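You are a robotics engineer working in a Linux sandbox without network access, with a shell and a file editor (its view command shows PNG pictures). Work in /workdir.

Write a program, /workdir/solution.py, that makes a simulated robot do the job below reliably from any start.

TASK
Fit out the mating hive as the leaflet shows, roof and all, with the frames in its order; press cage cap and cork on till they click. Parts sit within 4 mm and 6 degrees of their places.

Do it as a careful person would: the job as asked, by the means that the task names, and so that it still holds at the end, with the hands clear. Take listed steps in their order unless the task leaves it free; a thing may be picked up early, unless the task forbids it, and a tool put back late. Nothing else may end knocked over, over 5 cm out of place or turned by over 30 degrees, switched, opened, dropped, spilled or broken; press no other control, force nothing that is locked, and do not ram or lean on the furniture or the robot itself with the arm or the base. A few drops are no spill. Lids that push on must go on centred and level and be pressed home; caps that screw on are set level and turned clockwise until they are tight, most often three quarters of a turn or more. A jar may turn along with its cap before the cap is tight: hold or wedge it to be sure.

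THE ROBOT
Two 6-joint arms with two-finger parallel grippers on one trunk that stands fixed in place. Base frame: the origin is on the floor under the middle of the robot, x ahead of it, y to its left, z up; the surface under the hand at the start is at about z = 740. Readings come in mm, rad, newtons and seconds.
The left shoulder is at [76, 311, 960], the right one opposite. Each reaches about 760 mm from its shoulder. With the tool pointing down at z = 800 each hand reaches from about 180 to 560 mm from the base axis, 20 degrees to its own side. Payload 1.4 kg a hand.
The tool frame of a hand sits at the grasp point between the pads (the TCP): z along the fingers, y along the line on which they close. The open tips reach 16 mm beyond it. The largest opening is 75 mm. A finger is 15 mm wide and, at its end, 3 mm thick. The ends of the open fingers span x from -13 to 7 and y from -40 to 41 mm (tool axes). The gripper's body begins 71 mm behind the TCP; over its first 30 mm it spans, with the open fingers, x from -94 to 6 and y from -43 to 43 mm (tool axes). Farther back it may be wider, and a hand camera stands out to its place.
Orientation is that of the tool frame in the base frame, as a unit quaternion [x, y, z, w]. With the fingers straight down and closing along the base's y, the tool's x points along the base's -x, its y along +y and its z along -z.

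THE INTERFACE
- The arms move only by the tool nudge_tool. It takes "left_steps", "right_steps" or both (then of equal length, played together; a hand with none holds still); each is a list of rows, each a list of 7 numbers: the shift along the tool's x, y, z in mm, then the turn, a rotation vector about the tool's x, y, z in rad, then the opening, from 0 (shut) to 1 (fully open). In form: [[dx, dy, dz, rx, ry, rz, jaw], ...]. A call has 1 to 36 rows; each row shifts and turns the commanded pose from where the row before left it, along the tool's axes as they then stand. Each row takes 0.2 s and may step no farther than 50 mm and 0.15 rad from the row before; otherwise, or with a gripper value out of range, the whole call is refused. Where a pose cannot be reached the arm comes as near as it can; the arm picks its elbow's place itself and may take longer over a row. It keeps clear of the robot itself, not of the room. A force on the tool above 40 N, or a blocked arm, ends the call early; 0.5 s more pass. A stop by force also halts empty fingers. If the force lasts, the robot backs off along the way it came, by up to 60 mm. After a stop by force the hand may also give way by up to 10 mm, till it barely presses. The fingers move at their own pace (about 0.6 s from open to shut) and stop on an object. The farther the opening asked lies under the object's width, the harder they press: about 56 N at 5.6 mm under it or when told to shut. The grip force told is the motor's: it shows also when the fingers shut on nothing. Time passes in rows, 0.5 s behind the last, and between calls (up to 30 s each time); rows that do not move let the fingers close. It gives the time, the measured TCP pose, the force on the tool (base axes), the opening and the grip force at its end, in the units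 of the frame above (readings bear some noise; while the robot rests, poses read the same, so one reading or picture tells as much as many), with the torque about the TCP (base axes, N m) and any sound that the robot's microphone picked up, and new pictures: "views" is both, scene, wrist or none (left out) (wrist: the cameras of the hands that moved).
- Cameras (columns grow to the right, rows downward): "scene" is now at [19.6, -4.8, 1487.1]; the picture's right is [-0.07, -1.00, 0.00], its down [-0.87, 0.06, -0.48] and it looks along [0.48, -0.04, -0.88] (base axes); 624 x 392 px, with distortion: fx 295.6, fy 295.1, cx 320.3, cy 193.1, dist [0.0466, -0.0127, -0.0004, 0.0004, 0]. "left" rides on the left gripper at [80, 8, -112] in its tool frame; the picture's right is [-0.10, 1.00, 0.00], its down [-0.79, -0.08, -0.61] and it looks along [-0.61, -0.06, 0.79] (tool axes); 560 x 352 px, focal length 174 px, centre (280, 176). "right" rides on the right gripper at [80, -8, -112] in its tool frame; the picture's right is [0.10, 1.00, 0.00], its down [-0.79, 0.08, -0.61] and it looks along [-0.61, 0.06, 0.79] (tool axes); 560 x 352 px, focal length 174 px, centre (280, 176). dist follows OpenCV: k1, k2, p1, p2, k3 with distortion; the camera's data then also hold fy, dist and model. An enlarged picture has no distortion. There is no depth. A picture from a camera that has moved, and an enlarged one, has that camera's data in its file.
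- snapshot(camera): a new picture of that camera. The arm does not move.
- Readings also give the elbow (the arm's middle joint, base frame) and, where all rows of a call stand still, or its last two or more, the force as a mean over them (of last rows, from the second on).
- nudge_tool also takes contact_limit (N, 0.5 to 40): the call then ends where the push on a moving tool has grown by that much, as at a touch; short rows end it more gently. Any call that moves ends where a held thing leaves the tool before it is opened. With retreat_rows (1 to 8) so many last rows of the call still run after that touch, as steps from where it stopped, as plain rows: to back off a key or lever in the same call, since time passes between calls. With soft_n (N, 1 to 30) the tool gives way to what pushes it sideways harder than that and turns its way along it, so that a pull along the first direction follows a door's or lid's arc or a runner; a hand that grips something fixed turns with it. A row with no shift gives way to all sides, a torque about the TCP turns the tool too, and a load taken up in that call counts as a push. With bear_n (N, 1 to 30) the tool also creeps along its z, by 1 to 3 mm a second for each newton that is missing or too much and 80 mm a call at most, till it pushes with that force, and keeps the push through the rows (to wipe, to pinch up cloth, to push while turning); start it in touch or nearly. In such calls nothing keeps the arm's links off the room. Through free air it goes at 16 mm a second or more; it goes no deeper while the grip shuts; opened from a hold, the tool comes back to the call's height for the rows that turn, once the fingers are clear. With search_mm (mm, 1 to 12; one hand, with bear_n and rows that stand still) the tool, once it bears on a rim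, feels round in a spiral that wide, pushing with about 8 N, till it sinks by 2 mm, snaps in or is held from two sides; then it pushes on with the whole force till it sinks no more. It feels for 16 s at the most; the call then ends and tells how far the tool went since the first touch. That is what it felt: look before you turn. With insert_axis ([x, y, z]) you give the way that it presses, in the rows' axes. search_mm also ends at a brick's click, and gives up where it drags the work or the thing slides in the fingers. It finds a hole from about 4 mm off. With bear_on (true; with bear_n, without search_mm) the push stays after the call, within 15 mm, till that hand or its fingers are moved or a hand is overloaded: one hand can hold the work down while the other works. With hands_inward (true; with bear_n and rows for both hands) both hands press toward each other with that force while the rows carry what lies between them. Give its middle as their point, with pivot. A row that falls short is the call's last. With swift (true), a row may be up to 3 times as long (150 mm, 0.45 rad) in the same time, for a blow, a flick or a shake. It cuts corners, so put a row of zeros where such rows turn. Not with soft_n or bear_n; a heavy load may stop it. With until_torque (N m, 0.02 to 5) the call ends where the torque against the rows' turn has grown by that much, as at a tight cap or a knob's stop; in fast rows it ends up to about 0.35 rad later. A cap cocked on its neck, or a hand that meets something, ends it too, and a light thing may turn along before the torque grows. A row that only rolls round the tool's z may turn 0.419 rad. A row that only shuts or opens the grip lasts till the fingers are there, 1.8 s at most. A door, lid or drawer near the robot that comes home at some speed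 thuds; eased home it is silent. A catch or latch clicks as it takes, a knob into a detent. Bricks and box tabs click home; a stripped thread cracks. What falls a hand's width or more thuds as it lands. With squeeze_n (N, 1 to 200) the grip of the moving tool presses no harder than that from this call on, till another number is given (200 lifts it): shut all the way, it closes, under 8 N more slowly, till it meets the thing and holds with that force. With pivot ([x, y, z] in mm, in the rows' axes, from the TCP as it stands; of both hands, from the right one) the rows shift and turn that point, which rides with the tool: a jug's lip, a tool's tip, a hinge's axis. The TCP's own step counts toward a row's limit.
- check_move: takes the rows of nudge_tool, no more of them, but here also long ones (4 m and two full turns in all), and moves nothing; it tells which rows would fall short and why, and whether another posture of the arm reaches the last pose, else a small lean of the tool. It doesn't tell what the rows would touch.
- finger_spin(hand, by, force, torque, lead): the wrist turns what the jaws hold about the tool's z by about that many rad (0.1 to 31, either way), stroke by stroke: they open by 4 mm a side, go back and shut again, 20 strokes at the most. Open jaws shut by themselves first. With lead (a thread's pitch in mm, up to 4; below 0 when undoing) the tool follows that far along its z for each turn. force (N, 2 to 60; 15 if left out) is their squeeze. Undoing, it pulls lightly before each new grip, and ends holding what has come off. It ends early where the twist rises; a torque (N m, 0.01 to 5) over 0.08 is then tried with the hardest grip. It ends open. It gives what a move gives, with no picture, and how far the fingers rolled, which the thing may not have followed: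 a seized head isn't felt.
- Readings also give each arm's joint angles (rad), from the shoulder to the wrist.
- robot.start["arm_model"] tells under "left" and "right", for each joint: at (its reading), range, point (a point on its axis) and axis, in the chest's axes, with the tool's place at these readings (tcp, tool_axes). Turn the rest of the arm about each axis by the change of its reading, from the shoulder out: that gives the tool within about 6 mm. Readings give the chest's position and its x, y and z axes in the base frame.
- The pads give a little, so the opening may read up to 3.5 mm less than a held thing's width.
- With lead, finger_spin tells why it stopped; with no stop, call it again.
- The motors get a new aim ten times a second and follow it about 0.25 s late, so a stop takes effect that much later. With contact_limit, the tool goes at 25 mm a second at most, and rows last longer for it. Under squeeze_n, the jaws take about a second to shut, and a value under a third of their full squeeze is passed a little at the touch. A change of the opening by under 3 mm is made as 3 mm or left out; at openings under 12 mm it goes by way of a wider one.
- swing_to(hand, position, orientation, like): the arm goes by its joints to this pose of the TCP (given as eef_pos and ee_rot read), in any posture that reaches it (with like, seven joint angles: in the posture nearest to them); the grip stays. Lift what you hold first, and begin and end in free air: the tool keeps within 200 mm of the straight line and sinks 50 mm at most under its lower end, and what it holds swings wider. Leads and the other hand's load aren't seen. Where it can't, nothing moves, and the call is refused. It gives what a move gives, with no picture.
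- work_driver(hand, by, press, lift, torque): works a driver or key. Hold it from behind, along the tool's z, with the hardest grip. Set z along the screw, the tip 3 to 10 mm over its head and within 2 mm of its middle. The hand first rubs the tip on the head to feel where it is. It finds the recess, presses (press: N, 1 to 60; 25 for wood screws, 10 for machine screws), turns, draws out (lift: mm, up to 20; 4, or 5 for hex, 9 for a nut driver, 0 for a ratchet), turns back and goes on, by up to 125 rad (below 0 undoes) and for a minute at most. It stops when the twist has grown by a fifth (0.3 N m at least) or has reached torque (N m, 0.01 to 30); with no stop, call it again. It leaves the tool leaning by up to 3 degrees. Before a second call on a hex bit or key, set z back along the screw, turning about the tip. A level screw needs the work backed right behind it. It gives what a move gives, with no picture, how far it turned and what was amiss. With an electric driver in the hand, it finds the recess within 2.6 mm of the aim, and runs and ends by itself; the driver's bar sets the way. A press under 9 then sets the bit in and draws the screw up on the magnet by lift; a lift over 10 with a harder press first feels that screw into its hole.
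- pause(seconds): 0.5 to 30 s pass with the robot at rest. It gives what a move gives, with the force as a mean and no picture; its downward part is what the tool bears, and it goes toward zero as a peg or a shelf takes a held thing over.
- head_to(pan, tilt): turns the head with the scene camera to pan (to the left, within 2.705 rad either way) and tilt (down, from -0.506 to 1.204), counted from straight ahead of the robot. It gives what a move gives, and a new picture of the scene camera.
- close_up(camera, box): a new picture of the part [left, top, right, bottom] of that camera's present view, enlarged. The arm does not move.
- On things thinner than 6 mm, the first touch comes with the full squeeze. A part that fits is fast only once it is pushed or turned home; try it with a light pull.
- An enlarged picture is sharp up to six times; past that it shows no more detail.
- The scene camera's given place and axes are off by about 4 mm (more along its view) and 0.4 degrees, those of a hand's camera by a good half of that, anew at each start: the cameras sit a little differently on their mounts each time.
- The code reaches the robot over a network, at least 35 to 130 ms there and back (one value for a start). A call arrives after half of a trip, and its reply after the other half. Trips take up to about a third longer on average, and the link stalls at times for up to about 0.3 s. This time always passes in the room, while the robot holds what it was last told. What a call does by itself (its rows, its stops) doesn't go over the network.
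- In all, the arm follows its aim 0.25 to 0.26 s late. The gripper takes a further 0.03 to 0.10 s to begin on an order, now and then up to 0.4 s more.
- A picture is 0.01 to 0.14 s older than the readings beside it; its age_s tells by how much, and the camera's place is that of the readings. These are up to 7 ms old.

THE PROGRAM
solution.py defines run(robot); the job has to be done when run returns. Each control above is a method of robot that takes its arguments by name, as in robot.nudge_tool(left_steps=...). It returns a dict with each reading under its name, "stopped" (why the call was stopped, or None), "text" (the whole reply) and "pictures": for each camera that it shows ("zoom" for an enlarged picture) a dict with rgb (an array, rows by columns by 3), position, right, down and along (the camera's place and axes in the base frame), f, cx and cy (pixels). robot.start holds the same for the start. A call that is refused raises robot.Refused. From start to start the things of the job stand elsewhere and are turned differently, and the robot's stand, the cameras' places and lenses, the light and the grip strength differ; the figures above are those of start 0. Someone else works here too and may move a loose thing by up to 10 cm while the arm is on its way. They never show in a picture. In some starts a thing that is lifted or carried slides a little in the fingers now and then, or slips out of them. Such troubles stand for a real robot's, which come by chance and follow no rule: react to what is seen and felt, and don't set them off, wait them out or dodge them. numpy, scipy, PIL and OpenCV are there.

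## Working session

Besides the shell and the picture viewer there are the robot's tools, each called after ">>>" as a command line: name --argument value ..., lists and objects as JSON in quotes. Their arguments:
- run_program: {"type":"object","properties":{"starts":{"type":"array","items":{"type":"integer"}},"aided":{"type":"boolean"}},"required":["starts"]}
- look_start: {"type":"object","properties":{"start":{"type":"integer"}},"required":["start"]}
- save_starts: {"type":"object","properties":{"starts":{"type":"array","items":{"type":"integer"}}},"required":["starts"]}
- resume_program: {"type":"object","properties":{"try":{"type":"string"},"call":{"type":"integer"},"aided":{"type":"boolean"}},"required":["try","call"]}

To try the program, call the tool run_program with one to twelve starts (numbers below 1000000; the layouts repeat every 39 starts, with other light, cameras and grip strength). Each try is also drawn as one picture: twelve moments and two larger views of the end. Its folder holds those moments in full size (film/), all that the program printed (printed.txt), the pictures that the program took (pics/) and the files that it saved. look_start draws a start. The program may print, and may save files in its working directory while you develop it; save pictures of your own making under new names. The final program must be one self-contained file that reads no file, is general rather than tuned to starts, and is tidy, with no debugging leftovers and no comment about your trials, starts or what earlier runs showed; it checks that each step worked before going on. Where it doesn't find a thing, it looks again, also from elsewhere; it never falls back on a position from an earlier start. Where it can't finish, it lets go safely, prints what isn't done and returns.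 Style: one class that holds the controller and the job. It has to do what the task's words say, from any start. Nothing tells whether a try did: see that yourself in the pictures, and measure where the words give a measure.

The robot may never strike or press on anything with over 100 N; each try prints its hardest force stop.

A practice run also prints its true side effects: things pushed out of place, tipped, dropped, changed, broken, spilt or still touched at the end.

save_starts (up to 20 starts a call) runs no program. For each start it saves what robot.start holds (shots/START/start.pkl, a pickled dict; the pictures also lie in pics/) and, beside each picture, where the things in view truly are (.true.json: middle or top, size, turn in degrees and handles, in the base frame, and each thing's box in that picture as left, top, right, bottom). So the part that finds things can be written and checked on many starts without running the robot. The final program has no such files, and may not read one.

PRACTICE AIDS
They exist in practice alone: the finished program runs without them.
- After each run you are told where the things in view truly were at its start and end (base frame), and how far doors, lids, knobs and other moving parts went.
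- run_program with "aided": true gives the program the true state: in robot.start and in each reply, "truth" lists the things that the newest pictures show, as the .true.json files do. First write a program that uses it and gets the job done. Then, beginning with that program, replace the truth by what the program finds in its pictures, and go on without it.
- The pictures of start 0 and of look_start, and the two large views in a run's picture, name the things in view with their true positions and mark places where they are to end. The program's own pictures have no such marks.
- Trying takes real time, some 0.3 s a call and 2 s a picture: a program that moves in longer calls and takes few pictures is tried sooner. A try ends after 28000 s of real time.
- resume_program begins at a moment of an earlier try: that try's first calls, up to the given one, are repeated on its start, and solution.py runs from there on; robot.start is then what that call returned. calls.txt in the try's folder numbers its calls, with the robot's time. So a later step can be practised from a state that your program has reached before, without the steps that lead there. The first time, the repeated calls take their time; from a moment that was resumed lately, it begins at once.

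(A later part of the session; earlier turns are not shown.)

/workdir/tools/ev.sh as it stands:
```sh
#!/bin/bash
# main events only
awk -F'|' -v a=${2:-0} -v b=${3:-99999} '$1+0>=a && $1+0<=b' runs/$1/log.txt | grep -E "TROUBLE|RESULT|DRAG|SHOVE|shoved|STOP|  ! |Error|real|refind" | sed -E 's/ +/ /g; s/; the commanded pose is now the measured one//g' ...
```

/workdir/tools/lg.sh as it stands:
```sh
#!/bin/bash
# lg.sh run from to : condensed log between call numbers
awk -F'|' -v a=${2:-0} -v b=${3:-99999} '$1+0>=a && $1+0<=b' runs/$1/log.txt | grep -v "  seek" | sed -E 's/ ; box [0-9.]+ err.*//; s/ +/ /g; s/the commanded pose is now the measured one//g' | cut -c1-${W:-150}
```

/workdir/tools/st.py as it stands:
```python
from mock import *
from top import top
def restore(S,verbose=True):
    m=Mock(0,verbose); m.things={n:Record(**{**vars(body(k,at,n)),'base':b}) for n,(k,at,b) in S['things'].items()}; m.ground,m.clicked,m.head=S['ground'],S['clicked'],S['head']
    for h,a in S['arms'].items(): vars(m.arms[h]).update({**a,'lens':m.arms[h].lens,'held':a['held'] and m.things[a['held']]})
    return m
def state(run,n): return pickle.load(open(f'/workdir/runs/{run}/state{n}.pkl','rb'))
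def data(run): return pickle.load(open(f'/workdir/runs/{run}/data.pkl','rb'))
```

View /tmp/m.png

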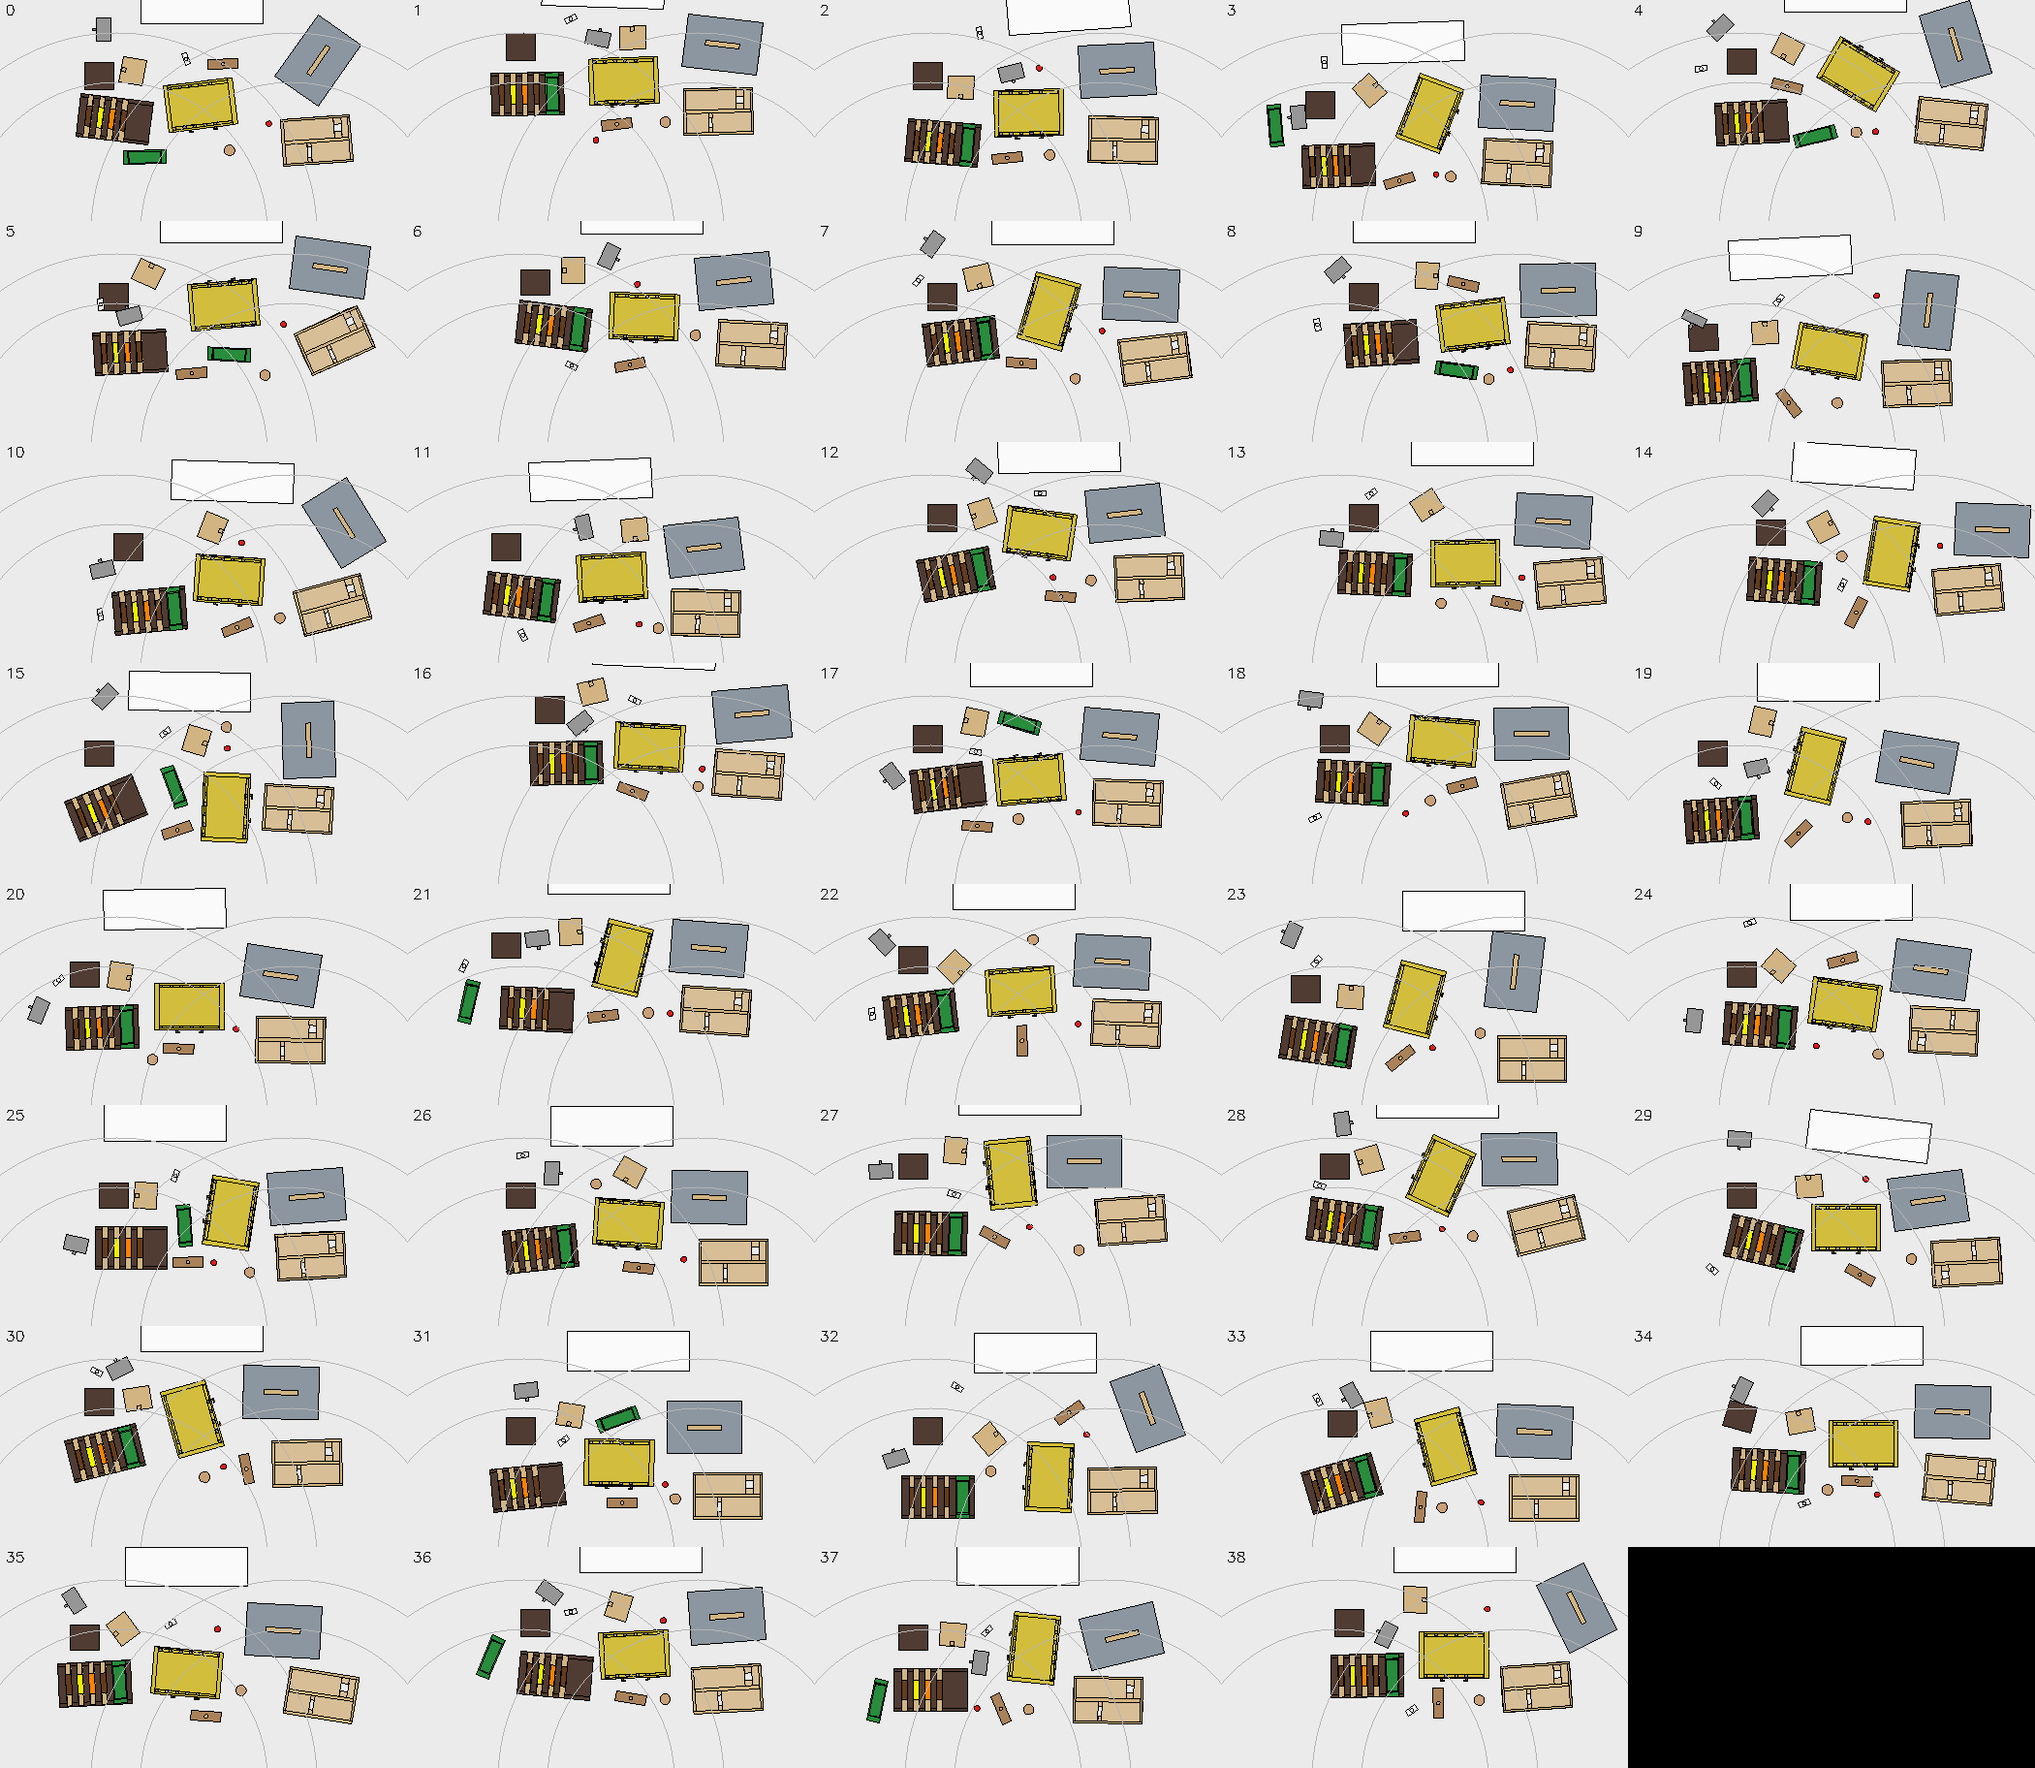

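```bash
cd /workdir; tools/ev.sh 027_start2 | head -48; W=200 tools/lg.sh 027_start2 905 965 | head -50
```

```text
29|90 STOP cork [430 -580 740]
35|119 refind cork 0.01 [0 0 0 0 0 0] err[10.2 87.2 3.7] tilt 0/13
35|119 TROUBLE the cork is gone
50|137 STOP float [430 -580 740]
75|191 SHOVE roof right bearing [-50 -62 0] [0]
85|223 shoved [-19 -21 0] [5]
85|223 DRAG box [-80 20 0 0 0 -12]
99|258 SHOVE guard left [14 16 0] [17]
111|286 shoved [13 19 0] [19]
111|286 STOP cap [510 -540 740]
140|335 DRAG box [40 -60 0 0 0 -36]
146|344 refind box 0.37 [0 0 0 0 0 0] err[6.2 0.8 0.5]
155|361 DRAG box [0 20 0 0 0 12]
171|381 STOP landing board [530 160 740]
250|481 RESULT landing board True [0.8 -0.7 0] [0 0 0.1]
250|481 STOP cork [550 -180 740]
276|546 SHOVE guard left [42 11 0] [-25]
280|562 refind guard 0.41 [-4 9 0 0 0 -1] err[-2.5 10.7 1.3] tilt 60/60
289|578 refind guard 0.32 [0 0 0 0 0 0] err[1.6 11 1.3] tilt 60/60
289|578 shoved [32 15 0] [-27]
289|578 SHOVE guard left [32 -18 0] [-25]
300|607 refind guard 0.40 [0 0 0 0 0 0] err[4.1 -0.5 1.3] tilt 60/60
300|607 shoved [30 -17 0] [-32]
303|614 refind guard 0.33 [0 0 0 0 0 0] err[4.2 2.3 1.3] tilt 60/60
341|654 RESULT guard True [1.3 -1 0] [0 0 0.3]
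397|716 RESULT foundation frame True [-1.2 -1.3 0] [0 0 -0.1]
525|832 RESULT brood frame True [-0.5 -0.6 0] [0 0 0]
590|898 RESULT second brood frame True [-0.9 0.8 0] [0 0 -0.4]
666|977 RESULT honey frame True [0.1 -1 0] [0 0 -0.3]
727|1041 RESULT feeder True [-0.8 -0.7 0] [0 0 0.1]
771|1094 RESULT float True [1.5 1.7 0] [0 0 -0.7]
773|1100 RESULT foundation frame True [-0.6 -1.2 0] [0 0 -0.1]
774|1100 RESULT brood frame True [-0.6 -0.6 0] [0 0 -0.1]
775|1100 RESULT second brood frame True [-1 0.8 0] [0 0 -0.5]
776|1100 RESULT honey frame True [-0.3 -0.8 0] [0 0 -0.2]
777|1100 RESULT feeder True [-1.5 -0.6 0] [0 0 -0.3]
783|1108 refind crown board 0.38 [0 0 0 0 0 0] err[5.8 0.2 0]
813|1140 RESULT crown board True [-0.3 0.2 0] [0 0 0.1]
813|1140 STOP cage [450 460 740]
821|1157 refind cage 0.36 [0 0 0 0 0 0] err[6.7 2.7 0.5]
845|1191 refind cage 0.47 [2 -2 0 0 0 -1] err[6.2 3 -0.5]
881|1234 RESULT cage True [-0.7 1.2 0] [0 0 0.1]
916|1280 ! nudge_tool None ['heard: snap']
921|1285 RESULT cork True [0 0 0] [0 0 0]
1033|1394 ! nudge_tool stopped in row 2 (right hand): the force on the tool passed its limit at 46 N (the readings are from after 
1034|1395 TROUBLE the right arm was stopped in row 2 (right hand): the force on the tool passed its limit at 46 N (the readings ar
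1044|1402 real 2140 cpu 237
906|1269 look r [-0.1 1 1.4] grip[0 0 0 -1 1 0] 0.53 cork 0.53 rel[-0.6 1.9 0.1] tilt 7/2 TRUE[74.8 36.2 147.5] y-5 ; crown 0.55 rel[-0.8 1 -0.5] TRUE[0.3 -1.7 135.5] y0
912|1276 feed True [0.9 0.9 4.6 0.5 0.2 0.2] [-11 -3 2]
916|1280 ! nudge_tool None ['heard: snap']
916|1280 press [-1.6 0.5 -5.3 -0.3 1.2 -0.4] [-3 -2 22] heard: snap
921|1285 look r [1.6 -1.7 -0.4] 0.53 cork 0.49 rel[-0.4 1.6 -0.5] TRUE[74.2 37 133.5] y-5
921|1285 RESULT cork True [0 0 0] [0 0 0]
921|1285 PINCH cap right cost 6.5 open [45 45] tool [-1 5 20] z [0 -4 -9] at [510 -543 746]
923|1290 look r [1.1 0 -1.6] 0.71 cap 0.54 err[4.7 -1.3 0]
925|1291 look r [0.2 2.2 2.2] 0.74 cap 0.74 err[4.4 -2 0]
927|1293 settle 2.8>1.3/2
930|1297 opening 17.4
934|1305 look r [-0.6 -0.6 -0.3] grip[1 -1 -1 -3 -1 0] 0.63 cap 0.54 rel[-0.9 1.4 -0.7] tilt 1/4 TRUE[-26 -36.2 189.5] y75 ; cage 0.63 rel[-0.4 0.8 0] TRUE[-27.7 -38.9 85] y-180
938|1309 look r [-1.4 0.3 -0.2] grip[-1 3 2 4 1 0] 0.56 cap 0.58 rel[-2.8 -0.3 -2] tilt 4/4 TRUE[-28.1 -41.7 165.5] y77 ; cage 0.54 rel[-0.7 0.6 0] TRUE[-27.7 -38.9 85] y-180
943|1314 settle 5.0>1.5/5
945|1314 look r [0.1 0.2 0.2] grip[0 1 1 1 0 0] 0.55 cap 0.55 rel[-4.1 -0.1 -2.8] tilt 4/5 TRUE[-24.7 -37.8 166.5] y77 ; cage 0.55 rel[-0.8 0.8 0] TRUE[-27.7 -38.9 85] y-180
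950|1319 settle 1.7>1.5/5
952|1319 look r [-0.1 0.5 0.1] grip[-1 1 1 1 0 0] 0.56 cap 0.52 rel[-5.7 -0.9 -3.8] tilt 4/5 TRUE[-24.1 -38.6 166.5] y75 ; cage 0.55 rel[-0.9 0.8 0] TRUE[-27.7 -38.9 85] y-180
957|1324 settle 2.8>1.4/5
963|1330 feed True [1 1 5.7 0.8 -0.4 0.1] [-11 -7 2]
```

```bash
cd /workdir; W=260 tools/lg.sh 027_start2 963 1044 | grep -v settle | head -50; cat runs/027_start2/printed.txt | cut -c1-200 | head -20; cat tools/lk.py
```

```text
963|1330 feed True [1 1 5.7 0.8 -0.4 0.1] [-11 -7 2]
969|1337 press [-4.7 -2.9 -16.9 -1.4 2.8 0.1] [0 0 33] 
975|1342 look r [-0.9 -0.5 -0.3] grip[0 0 -4 8 2 0] 0.58 cap 0.61 rel[-4.5 0.2 -0.4] tilt 28/7 TRUE[-21.8 -36.7 172.5] y90 ; cage 0.62 rel[-0.8 1.1 0] TRUE[-27.7 -38.9 85] y-180
982|1347 look r [0.7 -0.3 -1.4] grip[0 0 0 1 0 0] 0.58 cap 0.63 rel[-4.2 0.9 -3.8] tilt 25/6 TRUE[-23.2 -36.6 168.5] y89 ; cage 0.58 rel[-0.8 1 0] TRUE[-27.7 -38.9 85] y-180
989|1352 look r [0.9 0.1 0.8] grip[0 0 0 1 0 0] 0.60 cap 0.59 rel[-4.9 0.5 -2.8] tilt 25/6 TRUE[-22.6 -37.4 168.5] y88 ; cage 0.61 rel[-0.9 1.1 0] TRUE[-27.7 -38.9 85] y-180
1000|1364 feed True [0.7 0.1 4.1 0.2 0.6 -0.1] [-7 -5 2]
1006|1371 press [-3 -0.4 -13.1 -0.8 1.7 0.5] [-3 -1 30] 
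1011|1374 look r [-1.5 -0.1 -1.6] grip[0 1 -1 15 3 0] 0.49 cap 0.64 rel[-4.5 0.5 -3.7] tilt 14/14 TRUE[-24.3 -40 166.5] y88 ; cage 0.28 rel[-3.6 0.3 -14] tilt 5/0 TRUE[-27.3 -41 99] y-179
1018|1380 look r [0.3 -0.3 -4.6] grip[1 -1 -3 1 0 0] 0.59 cap 0.66 rel[-1.6 0.7 -0.4] tilt 12/13 TRUE[-44 -37.6 159.5] y88 ; cage 0.58 rel[-0.6 0.8 0] TRUE[-26.3 -39 85] y-180
1025|1385 look r [0.7 0.2 -0.6] grip[0 1 0 1 0 0] 0.62 cap 0.68 rel[-1.4 0.6 -1.1] tilt 14/17 TRUE[-52 -33.7 172.5] y89 ; cage 0.64 rel[-0.5 1.1 0] TRUE[-26.3 -39 85] y-180
1033|1394 ! nudge_tool stopped in row 2 (right hand): the force on the tool passed its limit at 46 N (the readings are from after the stop);  ['stopped in row 2 (right hand): the force on the tool passed its limit at 46 N (the readings are from after the stop)
1034|1395 TROUBLE the right arm was stopped in row 2 (right hand): the force on the tool passed its limit at 46 N (the readings are from after the stop); 
1044|1402 real 2140 cpu 237
Trouble: the cork is gone.
Trouble: the right arm was stopped in row 2 (right hand): the force on the tool passed its limit at 46 N (the readings are from after the stop); the commanded pose is now the measured one.
Trouble: the right arm doesn't reach.
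Trouble: the right arm finds no way.
Trouble: the right arm finds no way.
Trouble: the right arm finds no way.
Trouble: the right arm finds no way.
Trouble: the right arm finds no way.
Trouble: the right arm finds no way.
Trouble: the right arm finds no way.
Trouble: the right arm finds no way.
Trouble: the right arm finds no way.
Not fitted: cap, roof.
"lk.py k run:n,n ... : recorded looks with the fitted outlines (k = enlargement; negative = no outlines)"
from st import *
@cache
def pic_files(run):
    F=sorted((f for f in glob.glob(f'/workdir/runs/{run}/pics/*.png') if not os.path.basename(f).startswith('000')),key=lambda f:int(os.path.basename(f).split('_')[0]))
    N=[l[0] for l in data(run)['log'] if l[1] in('snapshot','close_up','head_to')]
    assert len(F)==len(N),(len(F),len(N)); return dict(zip(N,F))
def pic_of(run,n): return load_pic(pic_files(run)[n])
def looks(run):
    out={}
    for L in data(run)['looks']: out[L['n']]=L
    return out
def views_of(run,L):
    V=L['views']
    for k,v in enumerate(V):
        p=pic_of(run,L['n']-len(V)+1+k); v.image=view_of(p,v.at).image; v.raw=p['rgb']
    return V
def things_of(S): return {n:Record(**{**vars(body(k,at,n)),'base':b}) for n,(k,at,b) in S['things'].items()}
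if __name__=='__main__':
    ims=[]; k=float(sys.argv[1])
    for a in sys.argv[2:]:
        run,ns=a.split(':'); LL=looks(run)
        for n in ns.split(','):
            L=LL[int(n)]
            for v in views_of(run,L): v.image=v.raw.astype(np.float32); ims.append(draw(v,list(things_of(L['post']).values()) if k>0 else [],k=abs(k)))
    mont(ims,'/tmp/m.png',2)
```

```bash
cd /workdir; cat src/40_fit.py
```

```text
# ---------------------------------------------------------------- fitting shapes to pictures

TONES = np.array([[0.33, 0.45, 0.22], [1.0, -1.0, 0.0], [0.25, 0.35, -0.6]])  # from the logs of red, green, blue
WELL_BORNE = 0.42
TABLE_TONE = np.array([4.55, 0.32, 0.34])
PAINT_TONES, PAINT_SPREADS = np.split(np.array(list(COLOURS.values())), 2, axis=1)


def tones(colours):
    return np.log(colours.clip(0) + 8) @ TONES.T


def tone_of(paint, normal):
    return PAINT_TONES[paint] + (1 - normal[..., 2:].clip(0)) * SIDE_SHADE


def camera_pose(picture):
    return frame_of(picture["position"], np.array(picture["down"]), np.array(picture["along"]))


def view_of(picture, at, blind=()):
    """A picture from a camera pose; blind lists the balls that hide parts of it."""
    blind = np.reshape(blind, (-1, 4))
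    return Record(at=at, f=picture["f"], centre=np.array([picture["cx"], picture["cy"]]) - 0.5,
                  size=np.array(picture["rgb"].shape[1::-1]), table=TABLE_TONE,
                  blind=blind[np.linalg.norm(blind[:, :3] - at[:3, 3], axis=1) > 65],
                  image=cv2.GaussianBlur(picture["rgb"].astype(np.float32), (0, 0), 0.7))


def balance(view, usual):
    """The table's tone in a view: the commonest one near the usual one."""
    spots = np.array(list(product(np.arange(260, 860, 12), np.arange(-560, 560, 12), [TABLE])))
    seen = tones(sample(view.image, project(view, spots[in_sight(view, spots)])[0]))
    tone = usual
    for _ in range(8):
        weights = np.exp(-0.5 * (((seen - tone) / [0.25, 0.035, 0.035]) ** 2).sum(1))
        tone = (weights @ seen + 40 * usual) / (weights.sum() + 40)
    return tone


def project(view, points):
    """Pixels and depths of points."""
    local = carry(inverse(view.at), points)
    return view.centre + view.f * local[..., :2] / local[..., 2:].clip(1), local[..., 2]


def rays_of(view, pixels):
    return unit(np.c_[(pixels - view.centre) / view.f, np.ones(len(pixels))]) @ view.at[:3, :3].T


def sample(image, pixels):
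    flat = pixels.reshape(-1, 2).astype(np.float32)
    rows = np.pad(flat, ((0, 1024 - len(flat) % 1024), (0, 0))).reshape(-1, 1024, 2)
    values = cv2.remap(image, rows, None, cv2.INTER_LINEAR, borderMode=cv2.BORDER_REPLICATE)
    return values.reshape(-1, *image.shape[2:])[:len(flat)].reshape(pixels.shape[:-1] + image.shape[2:])


def cast(eye, rays, bodies):
    """What unit rays from an eye meet first: distance, number of the body (-1 for none), paint and normal."""
    count = len(rays)
    far, who, paint, normal = np.full(count, 1e5), np.full(count, -1), np.zeros(count, int), np.tile(Z, (count, 1))
    for number, thing in enumerate(bodies):
        origin, local = carry(inverse(thing.at), eye), rays @ thing.at[:3, :3]
        offsets = thing.shape.middles - origin
        beyond = (offsets ** 2).sum(1) - (thing.shape.halves ** 2).sum(1)
        close = (offsets @ local.T > np.sqrt(beyond.clip(0))[:, None]) | (beyond < 0)[:, None]
        for index in np.flatnonzero(close.any(1)):
            part, which = thing.shape.pieces[index], np.flatnonzero(close[index])
            slope = local[which] @ part.planes[:, :3].T + 1e-12
            cuts = -(part.planes[:, :3] @ origin + part.planes[:, 3]) / slope
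            entries = np.where(slope < 0, cuts, -1e9)
            entry = entries.max(1)
            hit = (entry > 1) & (entry < np.minimum(np.where(slope < 0, 1e9, cuts).min(1), far[which]))
            which = which[hit]
            far[which], who[which], paint[which] = entry[hit], number, part.paint
            normal[which] = part.planes[entries[hit].argmax(1), :3] @ thing.at[:3, :3].T
    return far, who, paint, normal


def in_sight(view, points, border=4):
    """Whether points lie in the picture and behind none of its blind balls."""
    pixels, depth = project(view, points)
    offsets, middles = points - view.at[:3, 3], view.blind[:, :3] - view.at[:3, 3]
    along = unit(offsets) @ middles.T
    hidden = (((middles ** 2).sum(1) - along ** 2 < view.blind[:, 3] ** 2) & (along > 0)
              & (along < np.linalg.norm(offsets, axis=-1, keepdims=True) + view.blind[:, 3]))
    return (depth > 25) & ((pixels > border) & (pixels < view.size - border)).all(-1) & ~hidden.any(-1)


def outline(view, bodies, wanted, points_each=220):
    """Points on those edges of the wanted bodies that should show, with what lies to both sides of each."""
    eye, points, tangents, owners = view.at[:3, 3], [], [], []
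    for number, thing in enumerate(bodies):
        if not any(thing is other for other in wanted):
            continue
        edges = thing.shape.edges
        facing = np.einsum("ek,efk->ef", carry(inverse(thing.at), eye) - edges[:, 0], edges[:, 2:]) > 0
        sharp = (edges[:, 2] * edges[:, 3]).sum(1) < 0.7
        ends = carry(thing.at, edges[(facing.sum(1) == 1) | (facing.all(1) & sharp), :2])
        lengths = np.linalg.norm(np.diff(project(view, ends)[0], axis=1)[:, 0], axis=1).clip(0, 900)
        step = np.clip(lengths.sum() / points_each / 2, 2.5, 14)
        marks, bounds = np.arange(step / 2, lengths.sum(), step), np.cumsum(lengths)
        edge = np.searchsorted(bounds, marks)
        tangent = ends[edge, 1] - ends[edge, 0]
        points.append(ends[edge, 1] - tangent * ((bounds[edge] - marks) / lengths[edge])[:, None])
        tangents.append(tangent)
        owners.append(np.full(len(edge), number))
    keep = in_sight(view, np.concatenate(points))
    points, tangents, owners = (np.concatenate(rows)[keep] for rows in (points, tangents, owners))
    across = unit(np.cross(points - eye, tangents))
    rays = unit(np.r_[points - 0.06 * across, points + 0.06 * across] - eye)
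    far, who, paint, normal = (v.reshape(2, len(points), *v.shape[1:]) for v in cast(eye, rays, bodies))
    keep = ((np.abs(far.min(0) - np.linalg.norm(points - eye, axis=1)) < 1) & (who == owners).any(0)
            & (((normal[0] * normal[1]).sum(1) < 0.85) | (paint[0] != paint[1]) | (np.abs(far[0] - far[1]) > 2)))
    points, across = points[keep], across[keep]
    pixels, depth = project(view, points)
    flat = across @ view.at[:3, :2]
    push = across * (view.f / depth / np.linalg.norm(flat, axis=1))[:, None]
    return Record(points=points, tangents=unit(tangents[keep]), owner=owners[keep], pixels=pixels, across=unit(flat), scale=view.f / depth,
                  slopes=np.c_[push, np.cross(points, push)], paint=paint[:, keep], normal=normal[:, keep])


def edge_weight(marks, before, after, strength):
    """How much a step in tone looks like the edge that the outline expects there."""
    wanted, spreads = tone_of(marks.paint, marks.normal)[:, :, None], PAINT_SPREADS[marks.paint][:, :, None]
    step, seen = wanted[1] - wanted[0], (after - before) * [1, 3, 3]
    misfit = np.log1p((((np.array([before, after]) - wanted) / (spreads + 0.15 * np.abs(step))) ** 2).mean(-1)).sum(0)
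    step = step * [1, 3, 3]
    alike = (seen * step).sum(-1) / (np.linalg.norm(seen, axis=-1) + 0.03) / (np.linalg.norm(step, axis=-1) + 0.15)
    return 1 / (1 + np.exp(4.1 - 8 * strength / (strength + 0.1) + 0.8 * misfit - 1.3 * alike))


def crossings(view, marks, reach):
    """For each outline point the likeliest edges across it within reach: offsets (px) and weights."""
    offsets = np.arange(-reach - 4, reach + 5)
    line = marks.pixels[:, None] + offsets[:, None] * marks.across[:, None]
    aside = marks.across[:, None, ::-1] * [-1.5, 1.5]
    colour = sum(sample(view.image, line + k * aside) for k in (-1, 0, 1)) / 3
    rise = (colour[:, 2:] - colour[:, :-2]) / (cv2.blur(colour, (5, 1))[:, 1:-1] + 8)
    strength = np.linalg.norm(rise @ TONES.T * [1, 1.5, 1.5], axis=2)
    left, middle, right = strength[:, 2:-4], strength[:, 3:-3], strength[:, 4:-2]
    tone = tones(colour) - view.table
    weight = edge_weight(marks, tone[:, 2:-6], tone[:, 6:-2], middle) * ((middle >= left) & (middle > right))
    best = np.argsort(-weight, axis=1)[:, :3 + reach // 10]
    places = offsets[4:-4] + (0.5 * (left - right) / np.minimum(left - 2 * middle + right, -1e-6)).clip(-1, 1)
    return np.take_along_axis(places, best, 1), np.take_along_axis(weight, best, 1)


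def agree(slopes, places, weights, blur, worth, start, guesses):
    """Refines guesses for the unknowns till the outline lies on edges; gives the best and its covariance."""
    def pull(values, width):
        return weights * np.exp(-0.5 * ((places - (values @ slopes.T)[..., None]) / width[:, None]) ** 2)

    def merit(values, width):
        return np.log(0.1 + pull(values, width).sum(-1)) @ worth - 0.5 * ((start + values) ** 2).sum(-1)

    spread = np.sqrt(np.mean(((guesses - guesses[0]) @ slopes.T) ** 2))
    wide = np.clip(spread / 4, 2, 7)
    values = guesses[np.argsort(-merit(guesses, np.hypot(blur, wide)))[:12]]
    values[-1] = guesses[0]
    for extra in wide * np.array([1, 0.85, 0.7, 0.55, 0.4, 0.3, 0.2, 0.1, 0, 0, 0]):
        width = np.hypot(blur, extra)
        pulls = pull(values, width)
        share = worth / width ** 2 / (0.1 + pulls.sum(-1))
        stiffness = (slopes.T * (share * pulls.sum(-1))[:, None]) @ slopes + np.eye(len(start))
        values = np.linalg.solve(stiffness, (share * (pulls * places).sum(-1) @ slopes - start)[..., None])[..., 0]
    best = merit(values, blur).argmax()
    return values[best], np.linalg.inv(stiffness[best]), pull(values[best], 1.5 * blur).max(-1)


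def fit(views, bodies, wanted, play, stages=(0, 1, 2)):
    """Moves bodies and cameras till the wanted bodies' outlines lie on the edges in the views.

    play lists what may move together, and by which twists (one standard deviation each); later stages search more narrowly.
    Gives the amounts of these twists, their covariance, and for each wanted body's name how well it
    is borne out (0 to 1) and by how many points.
    """
    count = sum(twists.shape[1] for _, twists in play)
    movers, column = {}, 0
    for members, twists in play:
        for member in members:
            moves = movers.setdefault(id(member), (member, member.at, np.zeros((6, count))))[2]
            moves[:, column:column + twists.shape[1]] = twists
        column += twists.shape[1]

    def moves_of(member):
        return movers[id(member)][2] if id(member) in movers else np.zeros((6, count))

    body_moves = np.array([moves_of(thing) for thing in bodies])
    amounts, covariance, dice = np.zeros(count), np.eye(count), np.random.default_rng(0)
    owners = support = np.zeros(0)
    for stage in stages if wanted else ():
        rows = []
        for view in views:
            marks = outline(view, bodies, wanted, 220 if stage else 110)
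            if len(marks.points):
                slopes = np.einsum("nt,ntk->nk", marks.slopes, body_moves[marks.owner] - moves_of(view))
                spread = np.percentile(np.linalg.norm(slopes, axis=1), 90)
                rows.append((view, marks, slopes, np.clip(2.2 * spread / 4 ** stage, 6, 70)))
        if not rows:
            break
        reach = int(max(row[3] for row in rows))
        places, weights = (np.concatenate(column) for column in zip(*[crossings(v, m, reach) for v, m, _, _ in rows]))
        slopes, owners = np.concatenate([row[2] for row in rows]), np.concatenate([row[1].owner for row in rows])
        blur = np.hypot(0.7, 0.4 * np.concatenate([row[1].scale for row in rows]))
        guesses = dice.normal(size=((700, 60, 12)[stage], count)) / 4 ** stage
        guesses[0] = 0
        step, covariance, support = agree(slopes.astype(np.float32), places.astype(np.float32), weights, blur,
                                          np.full(len(blur), 0.25), amounts, guesses.astype(np.float32))
        amounts = amounts + step
        for member, start, moves in movers.values():
            member.at = motion(moves @ amounts) @ start
    borne = {thing.name: (support[owners == n].sum() / max((owners == n).sum(), 1), int((owners == n).sum()))
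             for n, thing in enumerate(bodies) if any(thing is other for other in wanted)}
    return Record(amounts=amounts, covariance=covariance, borne=borne)


def support(result, *things):
    """How well a fit bears some things out, or all of them."""
    shares, counts = np.reshape([result.borne[thing.name] for thing in things] or list(result.borne.values()), (-1, 2)).T
    return shares @ counts / (counts.sum() + 8)


def around(at, reach):
    return at[:3, 3] + reach * np.r_[np.eye(3), -np.eye(3)]


def box_around(view, points, least, most):
    """The part of a view to enlarge, within limits, so that it shows some points."""
    pixels = project(view, points)[0].clip(0, view.size)
    half = view.size / 2 * np.clip((1.15 * np.ptp(pixels, axis=0) / view.size).max(), 1 / most, 1 / least)
    middle = ((pixels.min(0) + pixels.max(0)) / 2).clip(half, view.size - half)
    return np.r_[middle - half, middle + half].round().astype(int).tolist()


def stitch(pictures):
    """One picture from enlarged parts of the same view."""
    f = np.mean([p["f"] for p in pictures])
    low = np.min([-f / p["f"] * np.array([p["cx"], p["cy"]]) for p in pictures], axis=0)
    high = np.max([f / p["f"] * (np.array(p["rgb"].shape[1::-1]) - [p["cx"], p["cy"]]) for p in pictures], axis=0)
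    size = tuple(int(v) for v in high - low)
    total, weights = np.zeros((*size[::-1], 3), np.float32), np.full((*size[::-1], 1), 1e-9, np.float32)
    for p in pictures:
        k = f / p["f"]
        warp = np.array([[k, 0, k * (0.5 - p["cx"]) - low[0] - 0.5], [0, k, k * (0.5 - p["cy"]) - low[1] - 0.5]])
        weight = cv2.warpAffine(np.ones(p["rgb"].shape[:2], np.float32), warp, size, borderValue=1e-6)[..., None]
        total += weight * cv2.warpAffine(p["rgb"], warp, size, flags=cv2.INTER_CUBIC, borderMode=cv2.BORDER_REPLICATE)
        weights += weight
    return {**pictures[0], "rgb": total / weights, "f": f, "cx": -low[0], "cy": -low[1]}
```

```bash
cd /workdir/tools; export OMP_NUM_THREADS=1; python3 lk.py 1.3 027_start2:934,952,975
```

```text
(no output)
```

View /tmp/m.png

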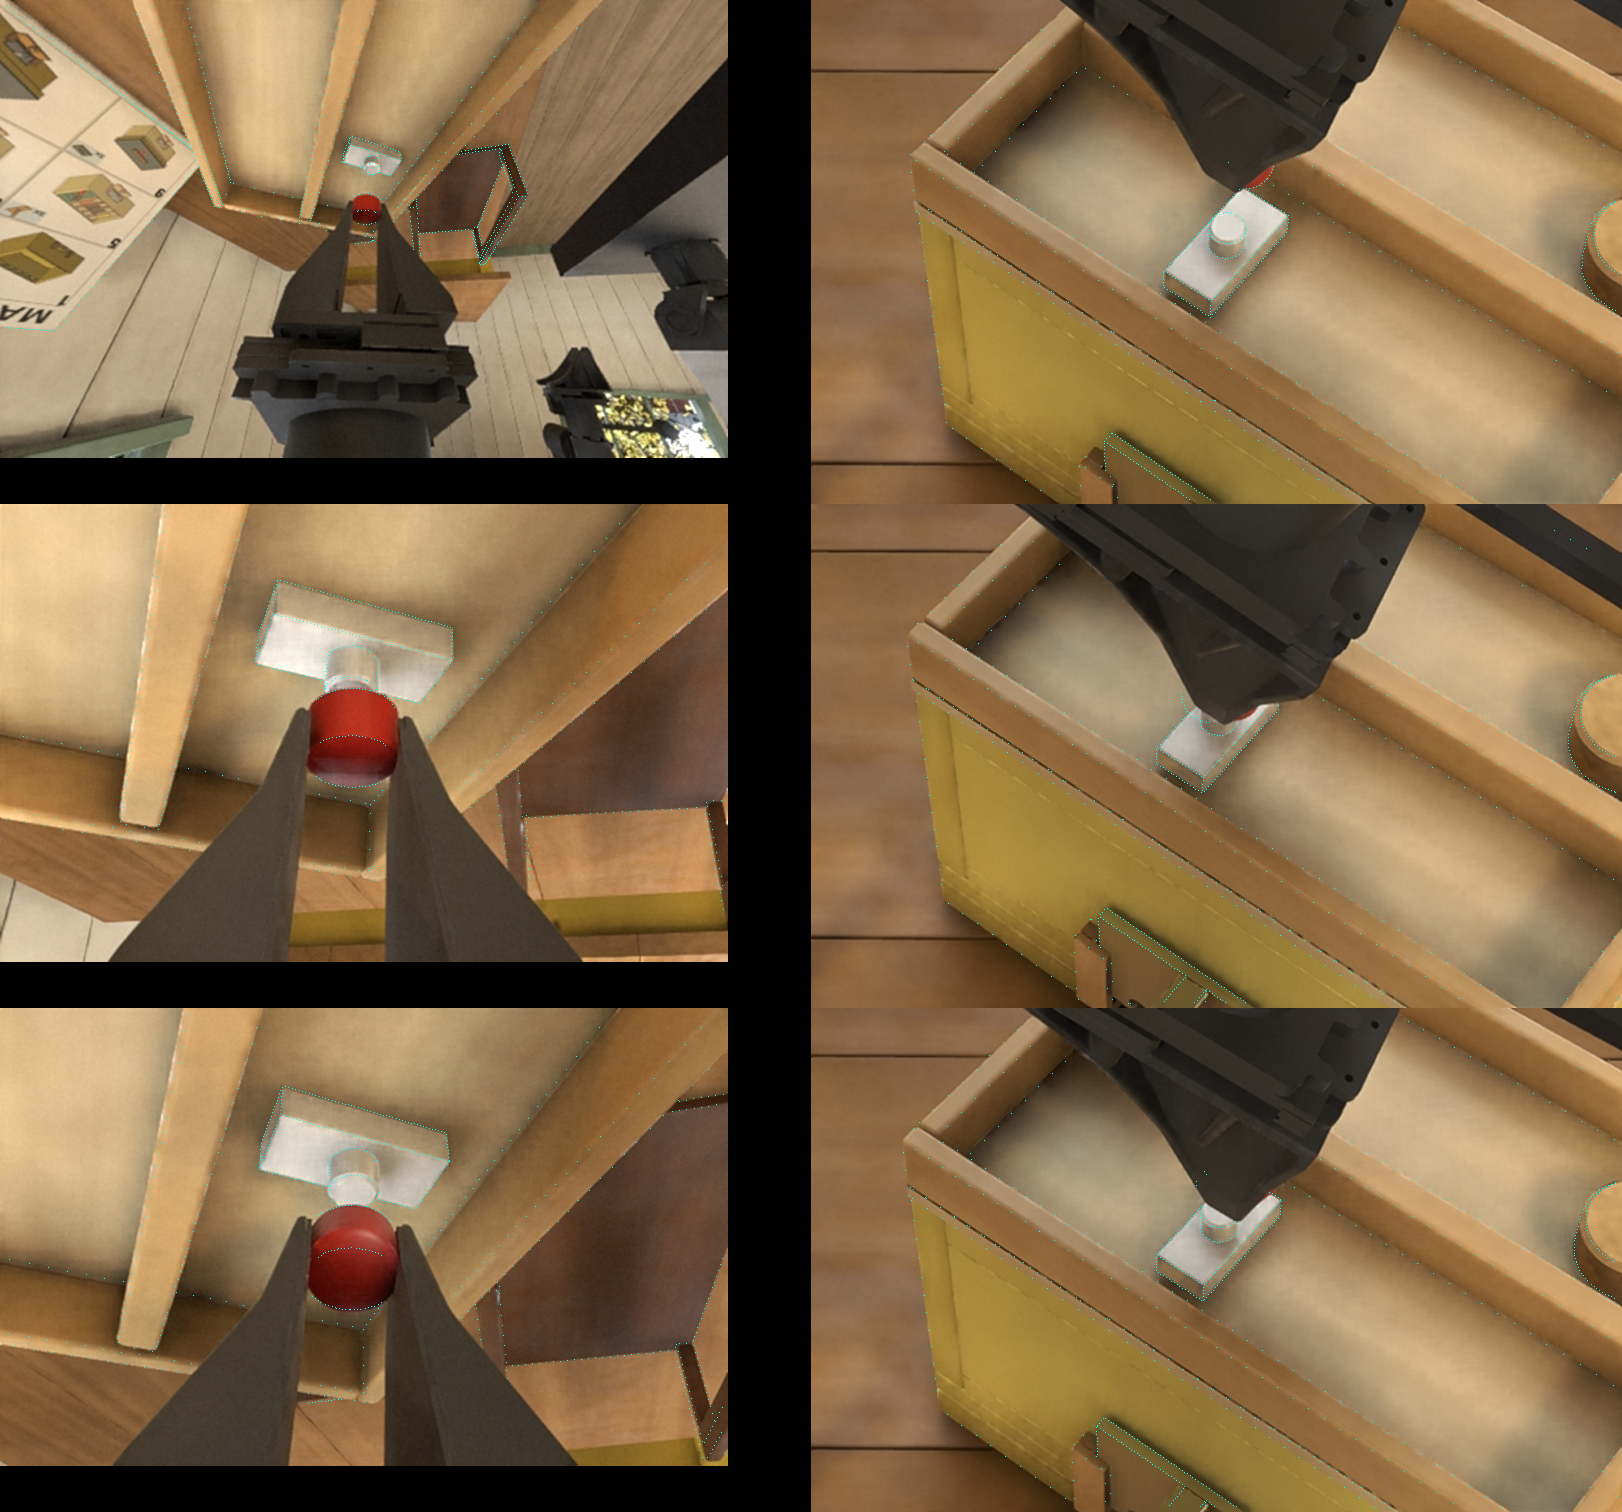

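```bash
cd /workdir; W=170 tools/ev.sh 027_start20 | head -40; W=170 tools/lg.sh 027_start20 0 9999 | grep -A9 "PINCH guard" | grep -v settle | head -60
```

```text
19|41 STOP float [330 580 740]
45|92 STOP cork [550 600 740]
47|106 ! nudge_tool None ['the left forearm leant on something, up to 20 N']
49|108 ! nudge_tool None ['the left forearm leant on something, up to 25 N']
50|109 ! nudge_tool stopped in row 2 (left hand): the arm was blocked (forearm on something outside) ['the left forearm leant on something, up to 34 N', 'stopped in row 2
51|110 ! swing_to None ['the left forearm leant on something, up to 6 N']
51|110 TROUBLE the left arm was stopped in row 2 (left hand): the arm was blocked (forearm on something outside)
63|121 STOP cork [530 200 740]
93|174 SHOVE guard left [9 -32 0] [34]
104|202 shoved [5 -34 0] [34]
104|202 DRAG box [-80 60 0 0 0 84]
120|235 STOP landing board [510 280 740]
160|304 refind box 0.14 [0 0 0 0 0 0] err[-2.9 -3.9 0.5]
294|427 RESULT landing board True [-1.5 0.3 0] [0 0 -0.2]
294|427 STOP guard [477 565 744]
305|450 TROUBLE the guard isn't between the fingers
317|459 STOP guard [477 565 744]
327|475 TROUBLE the guard isn't between the fingers
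339|484 STOP guard [537 605 744]
365|524 STOP guard [537 605 744]
394|565 TROUBLE the guard isn't between the fingers
420|602 TROUBLE the guard isn't between the fingers
443|636 TROUBLE the guard isn't between the fingers
466|670 TROUBLE the guard isn't between the fingers
487|702 TROUBLE the guard isn't between the fingers
510|736 TROUBLE the guard isn't between the fingers
515|748 real 1035 cpu 73
294|427 PINCH guard left cost 4.4 open [34 34] tool [0 -14 59] z [0 -2 -10] at [431 536 746]
297|440 look l [4.9 -6.7 -0.4] 0.63 guard 0.69 err[-1.2 -0.6 1.3] tilt 60/60
299|442 look l [-0.9 0 0.6] 0.67 guard 0.73 err[-2.5 0.4 1.3] tilt 60/60
305|450 opening 10.9
305|450 TROUBLE the guard isn't between the fingers
310|459 SURVEY
317|459 STOP guard [477 565 744]
317|459 PINCH guard left cost 10.1 open [34 34] tool [0 -17 56] z [1 -2 -10] at [429 534 746]
319|466 look l [1 -3.7 -0.2] 0.65 guard 0.72 err[-1.7 -2 1.3] tilt 60/60
322|468 look l [-1.6 -0.4 -0.4] 0.69 guard 0.75 err[-2.9 -1 1.3] tilt 60/60
327|475 opening 11.2
327|475 TROUBLE the guard isn't between the fingers
332|484 SURVEY
339|484 STOP guard [537 605 744]
339|484 PINCH guard left cost 14.2 open [30 30] tool [33 -2 43] z [6 -7 -5] at [426 531 746]
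341|491 look l [5.6 -3.7 0.9] 0.54 guard 0.52 err[-0.9 -0.7 1.3] tilt 60/60
345|495 look l [-0.5 0.5 -0.2] 0.56 guard 0.57 err[-1.6 0.7 1.3] tilt 60/60
354|508 opening 3.0
357|514 look l [-0.8 -4.4 -1.9] grip[-1 0 2 0 2 1] 0.61 guard 0.59 err[-9.1 0.2 4.1] tilt 61/60
361|520 feed False [0.9 1.7 10 0.5 0.1 0.4] [-2 -2 4]
365|524 look l [1.1 -3.8 -1.8] 0.55 guard 0.54 err[-4.4 -5.2 1.3] tilt 60/60
--
365|524 PINCH guard left cost 8.7 open [30 30] tool [-31 -2 39] z [9 -2 -5] at [514 617 746]
367|528 look l [0.1 -2.8 -0.9] 0.55 guard 0.57 err[-3.8 -3.7 1.3] tilt 60/60
369|530 look l [-1.2 1.4 0] 0.62 guard 0.62 err[-2.4 -4.6 1.3] tilt 60/60
376|539 opening 3.0
379|544 look l [0 0 0] grip[1 1 4 0 -1 0] 0.53 guard 0.53 err[-0.4 0.8 1.7] tilt 60/60
383|549 feed False [3 2.5 11.7 1.2 -0.2 0.8] [-3 -4 4]
387|553 look l [-0.7 -2.3 -2.2] 0.56 guard 0.56 err[-3.2 0.1 1.3] tilt 60/60
387|553 PINCH guard left cost 11.8 open [34 34] tool [0 -15 60] z [3 -2 -9] at [514 622 746]
389|558 look l [-1.4 4.3 -1] 0.61 guard 0.67 err[-0.2 2 1.3] tilt 60/60
391|560 look l [-0.2 -0.1 -0.9] 0.80 guard 0.80 err[-0.8 1.6 1.3] tilt 60/60
394|565 opening 10.9
394|565 TROUBLE the guard isn't between the fingers
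400|579 SURVEY
407|579 PINCH guard left cost 17.6 open [34 34] tool [0 -13 63] z [3 -2 -9] at [518 622 746]
409|589 look l [-1.8 1 -1.4] 0.59 guard 0.67 err[-2.3 0.1 1.3] tilt 60/60
413|592 look l [0.7 -1.2 -0.4] 0.79 guard 0.79 err[-2.7 1.4 1.3] tilt 60/60
420|602 opening 10.9
420|602 TROUBLE the guard isn't between the fingers
425|614 SURVEY
432|614 PINCH guard left cost 23.6 open [34 34] tool [0 -15 60] z [3 -2 -9] at [518 622 746]
434|625 look l [-1.9 1.6 -1.1] 0.59 guard 0.68 err[-2.6 -0.9 1.3] tilt 60/60
438|628 look l [-0.3 0 -0.4] 0.79 guard 0.79 err[-1.8 -0.7 1.3] tilt 60/60
443|636 opening 11.2
443|636 TROUBLE the guard isn't between the fingers
449|649 SURVEY
456|649 PINCH guard left cost 29.4 open [34 34] tool [0 -13 63] z [3 -2 -9] at [518 622 746]
458|659 look l [-2 0.8 -1] 0.59 guard 0.69 err[-2.3 -0.1 1.3] tilt 60/60
460|661 look l [0.3 0.4 1.3] 0.78 guard 0.78 err[-1.7 0.2 1.3] tilt 60/60
466|670 opening 10.9
466|670 TROUBLE the guard isn't between the fingers
471|683 SURVEY
478|683 PINCH guard left cost 35.0 open [34 34] tool [0 -15 60] z [3 -2 -9] at [518 618 746]
480|693 look l [-1.1 1 -0.4] 0.59 guard 0.68 err[-2.6 -0.2 1.3] tilt 60/60
483|696 look l [-0.6 -0.5 -1.4] 0.76 guard 0.76 err[-1.9 0.1 1.3] tilt 60/60
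487|702 opening 11.2
487|702 TROUBLE the guard isn't between the fingers
492|714 SURVEY
499|714 PINCH guard left cost 40.6 open [34 34] tool [0 -13 63] z [4 -2 -9] at [519 618 746]
```

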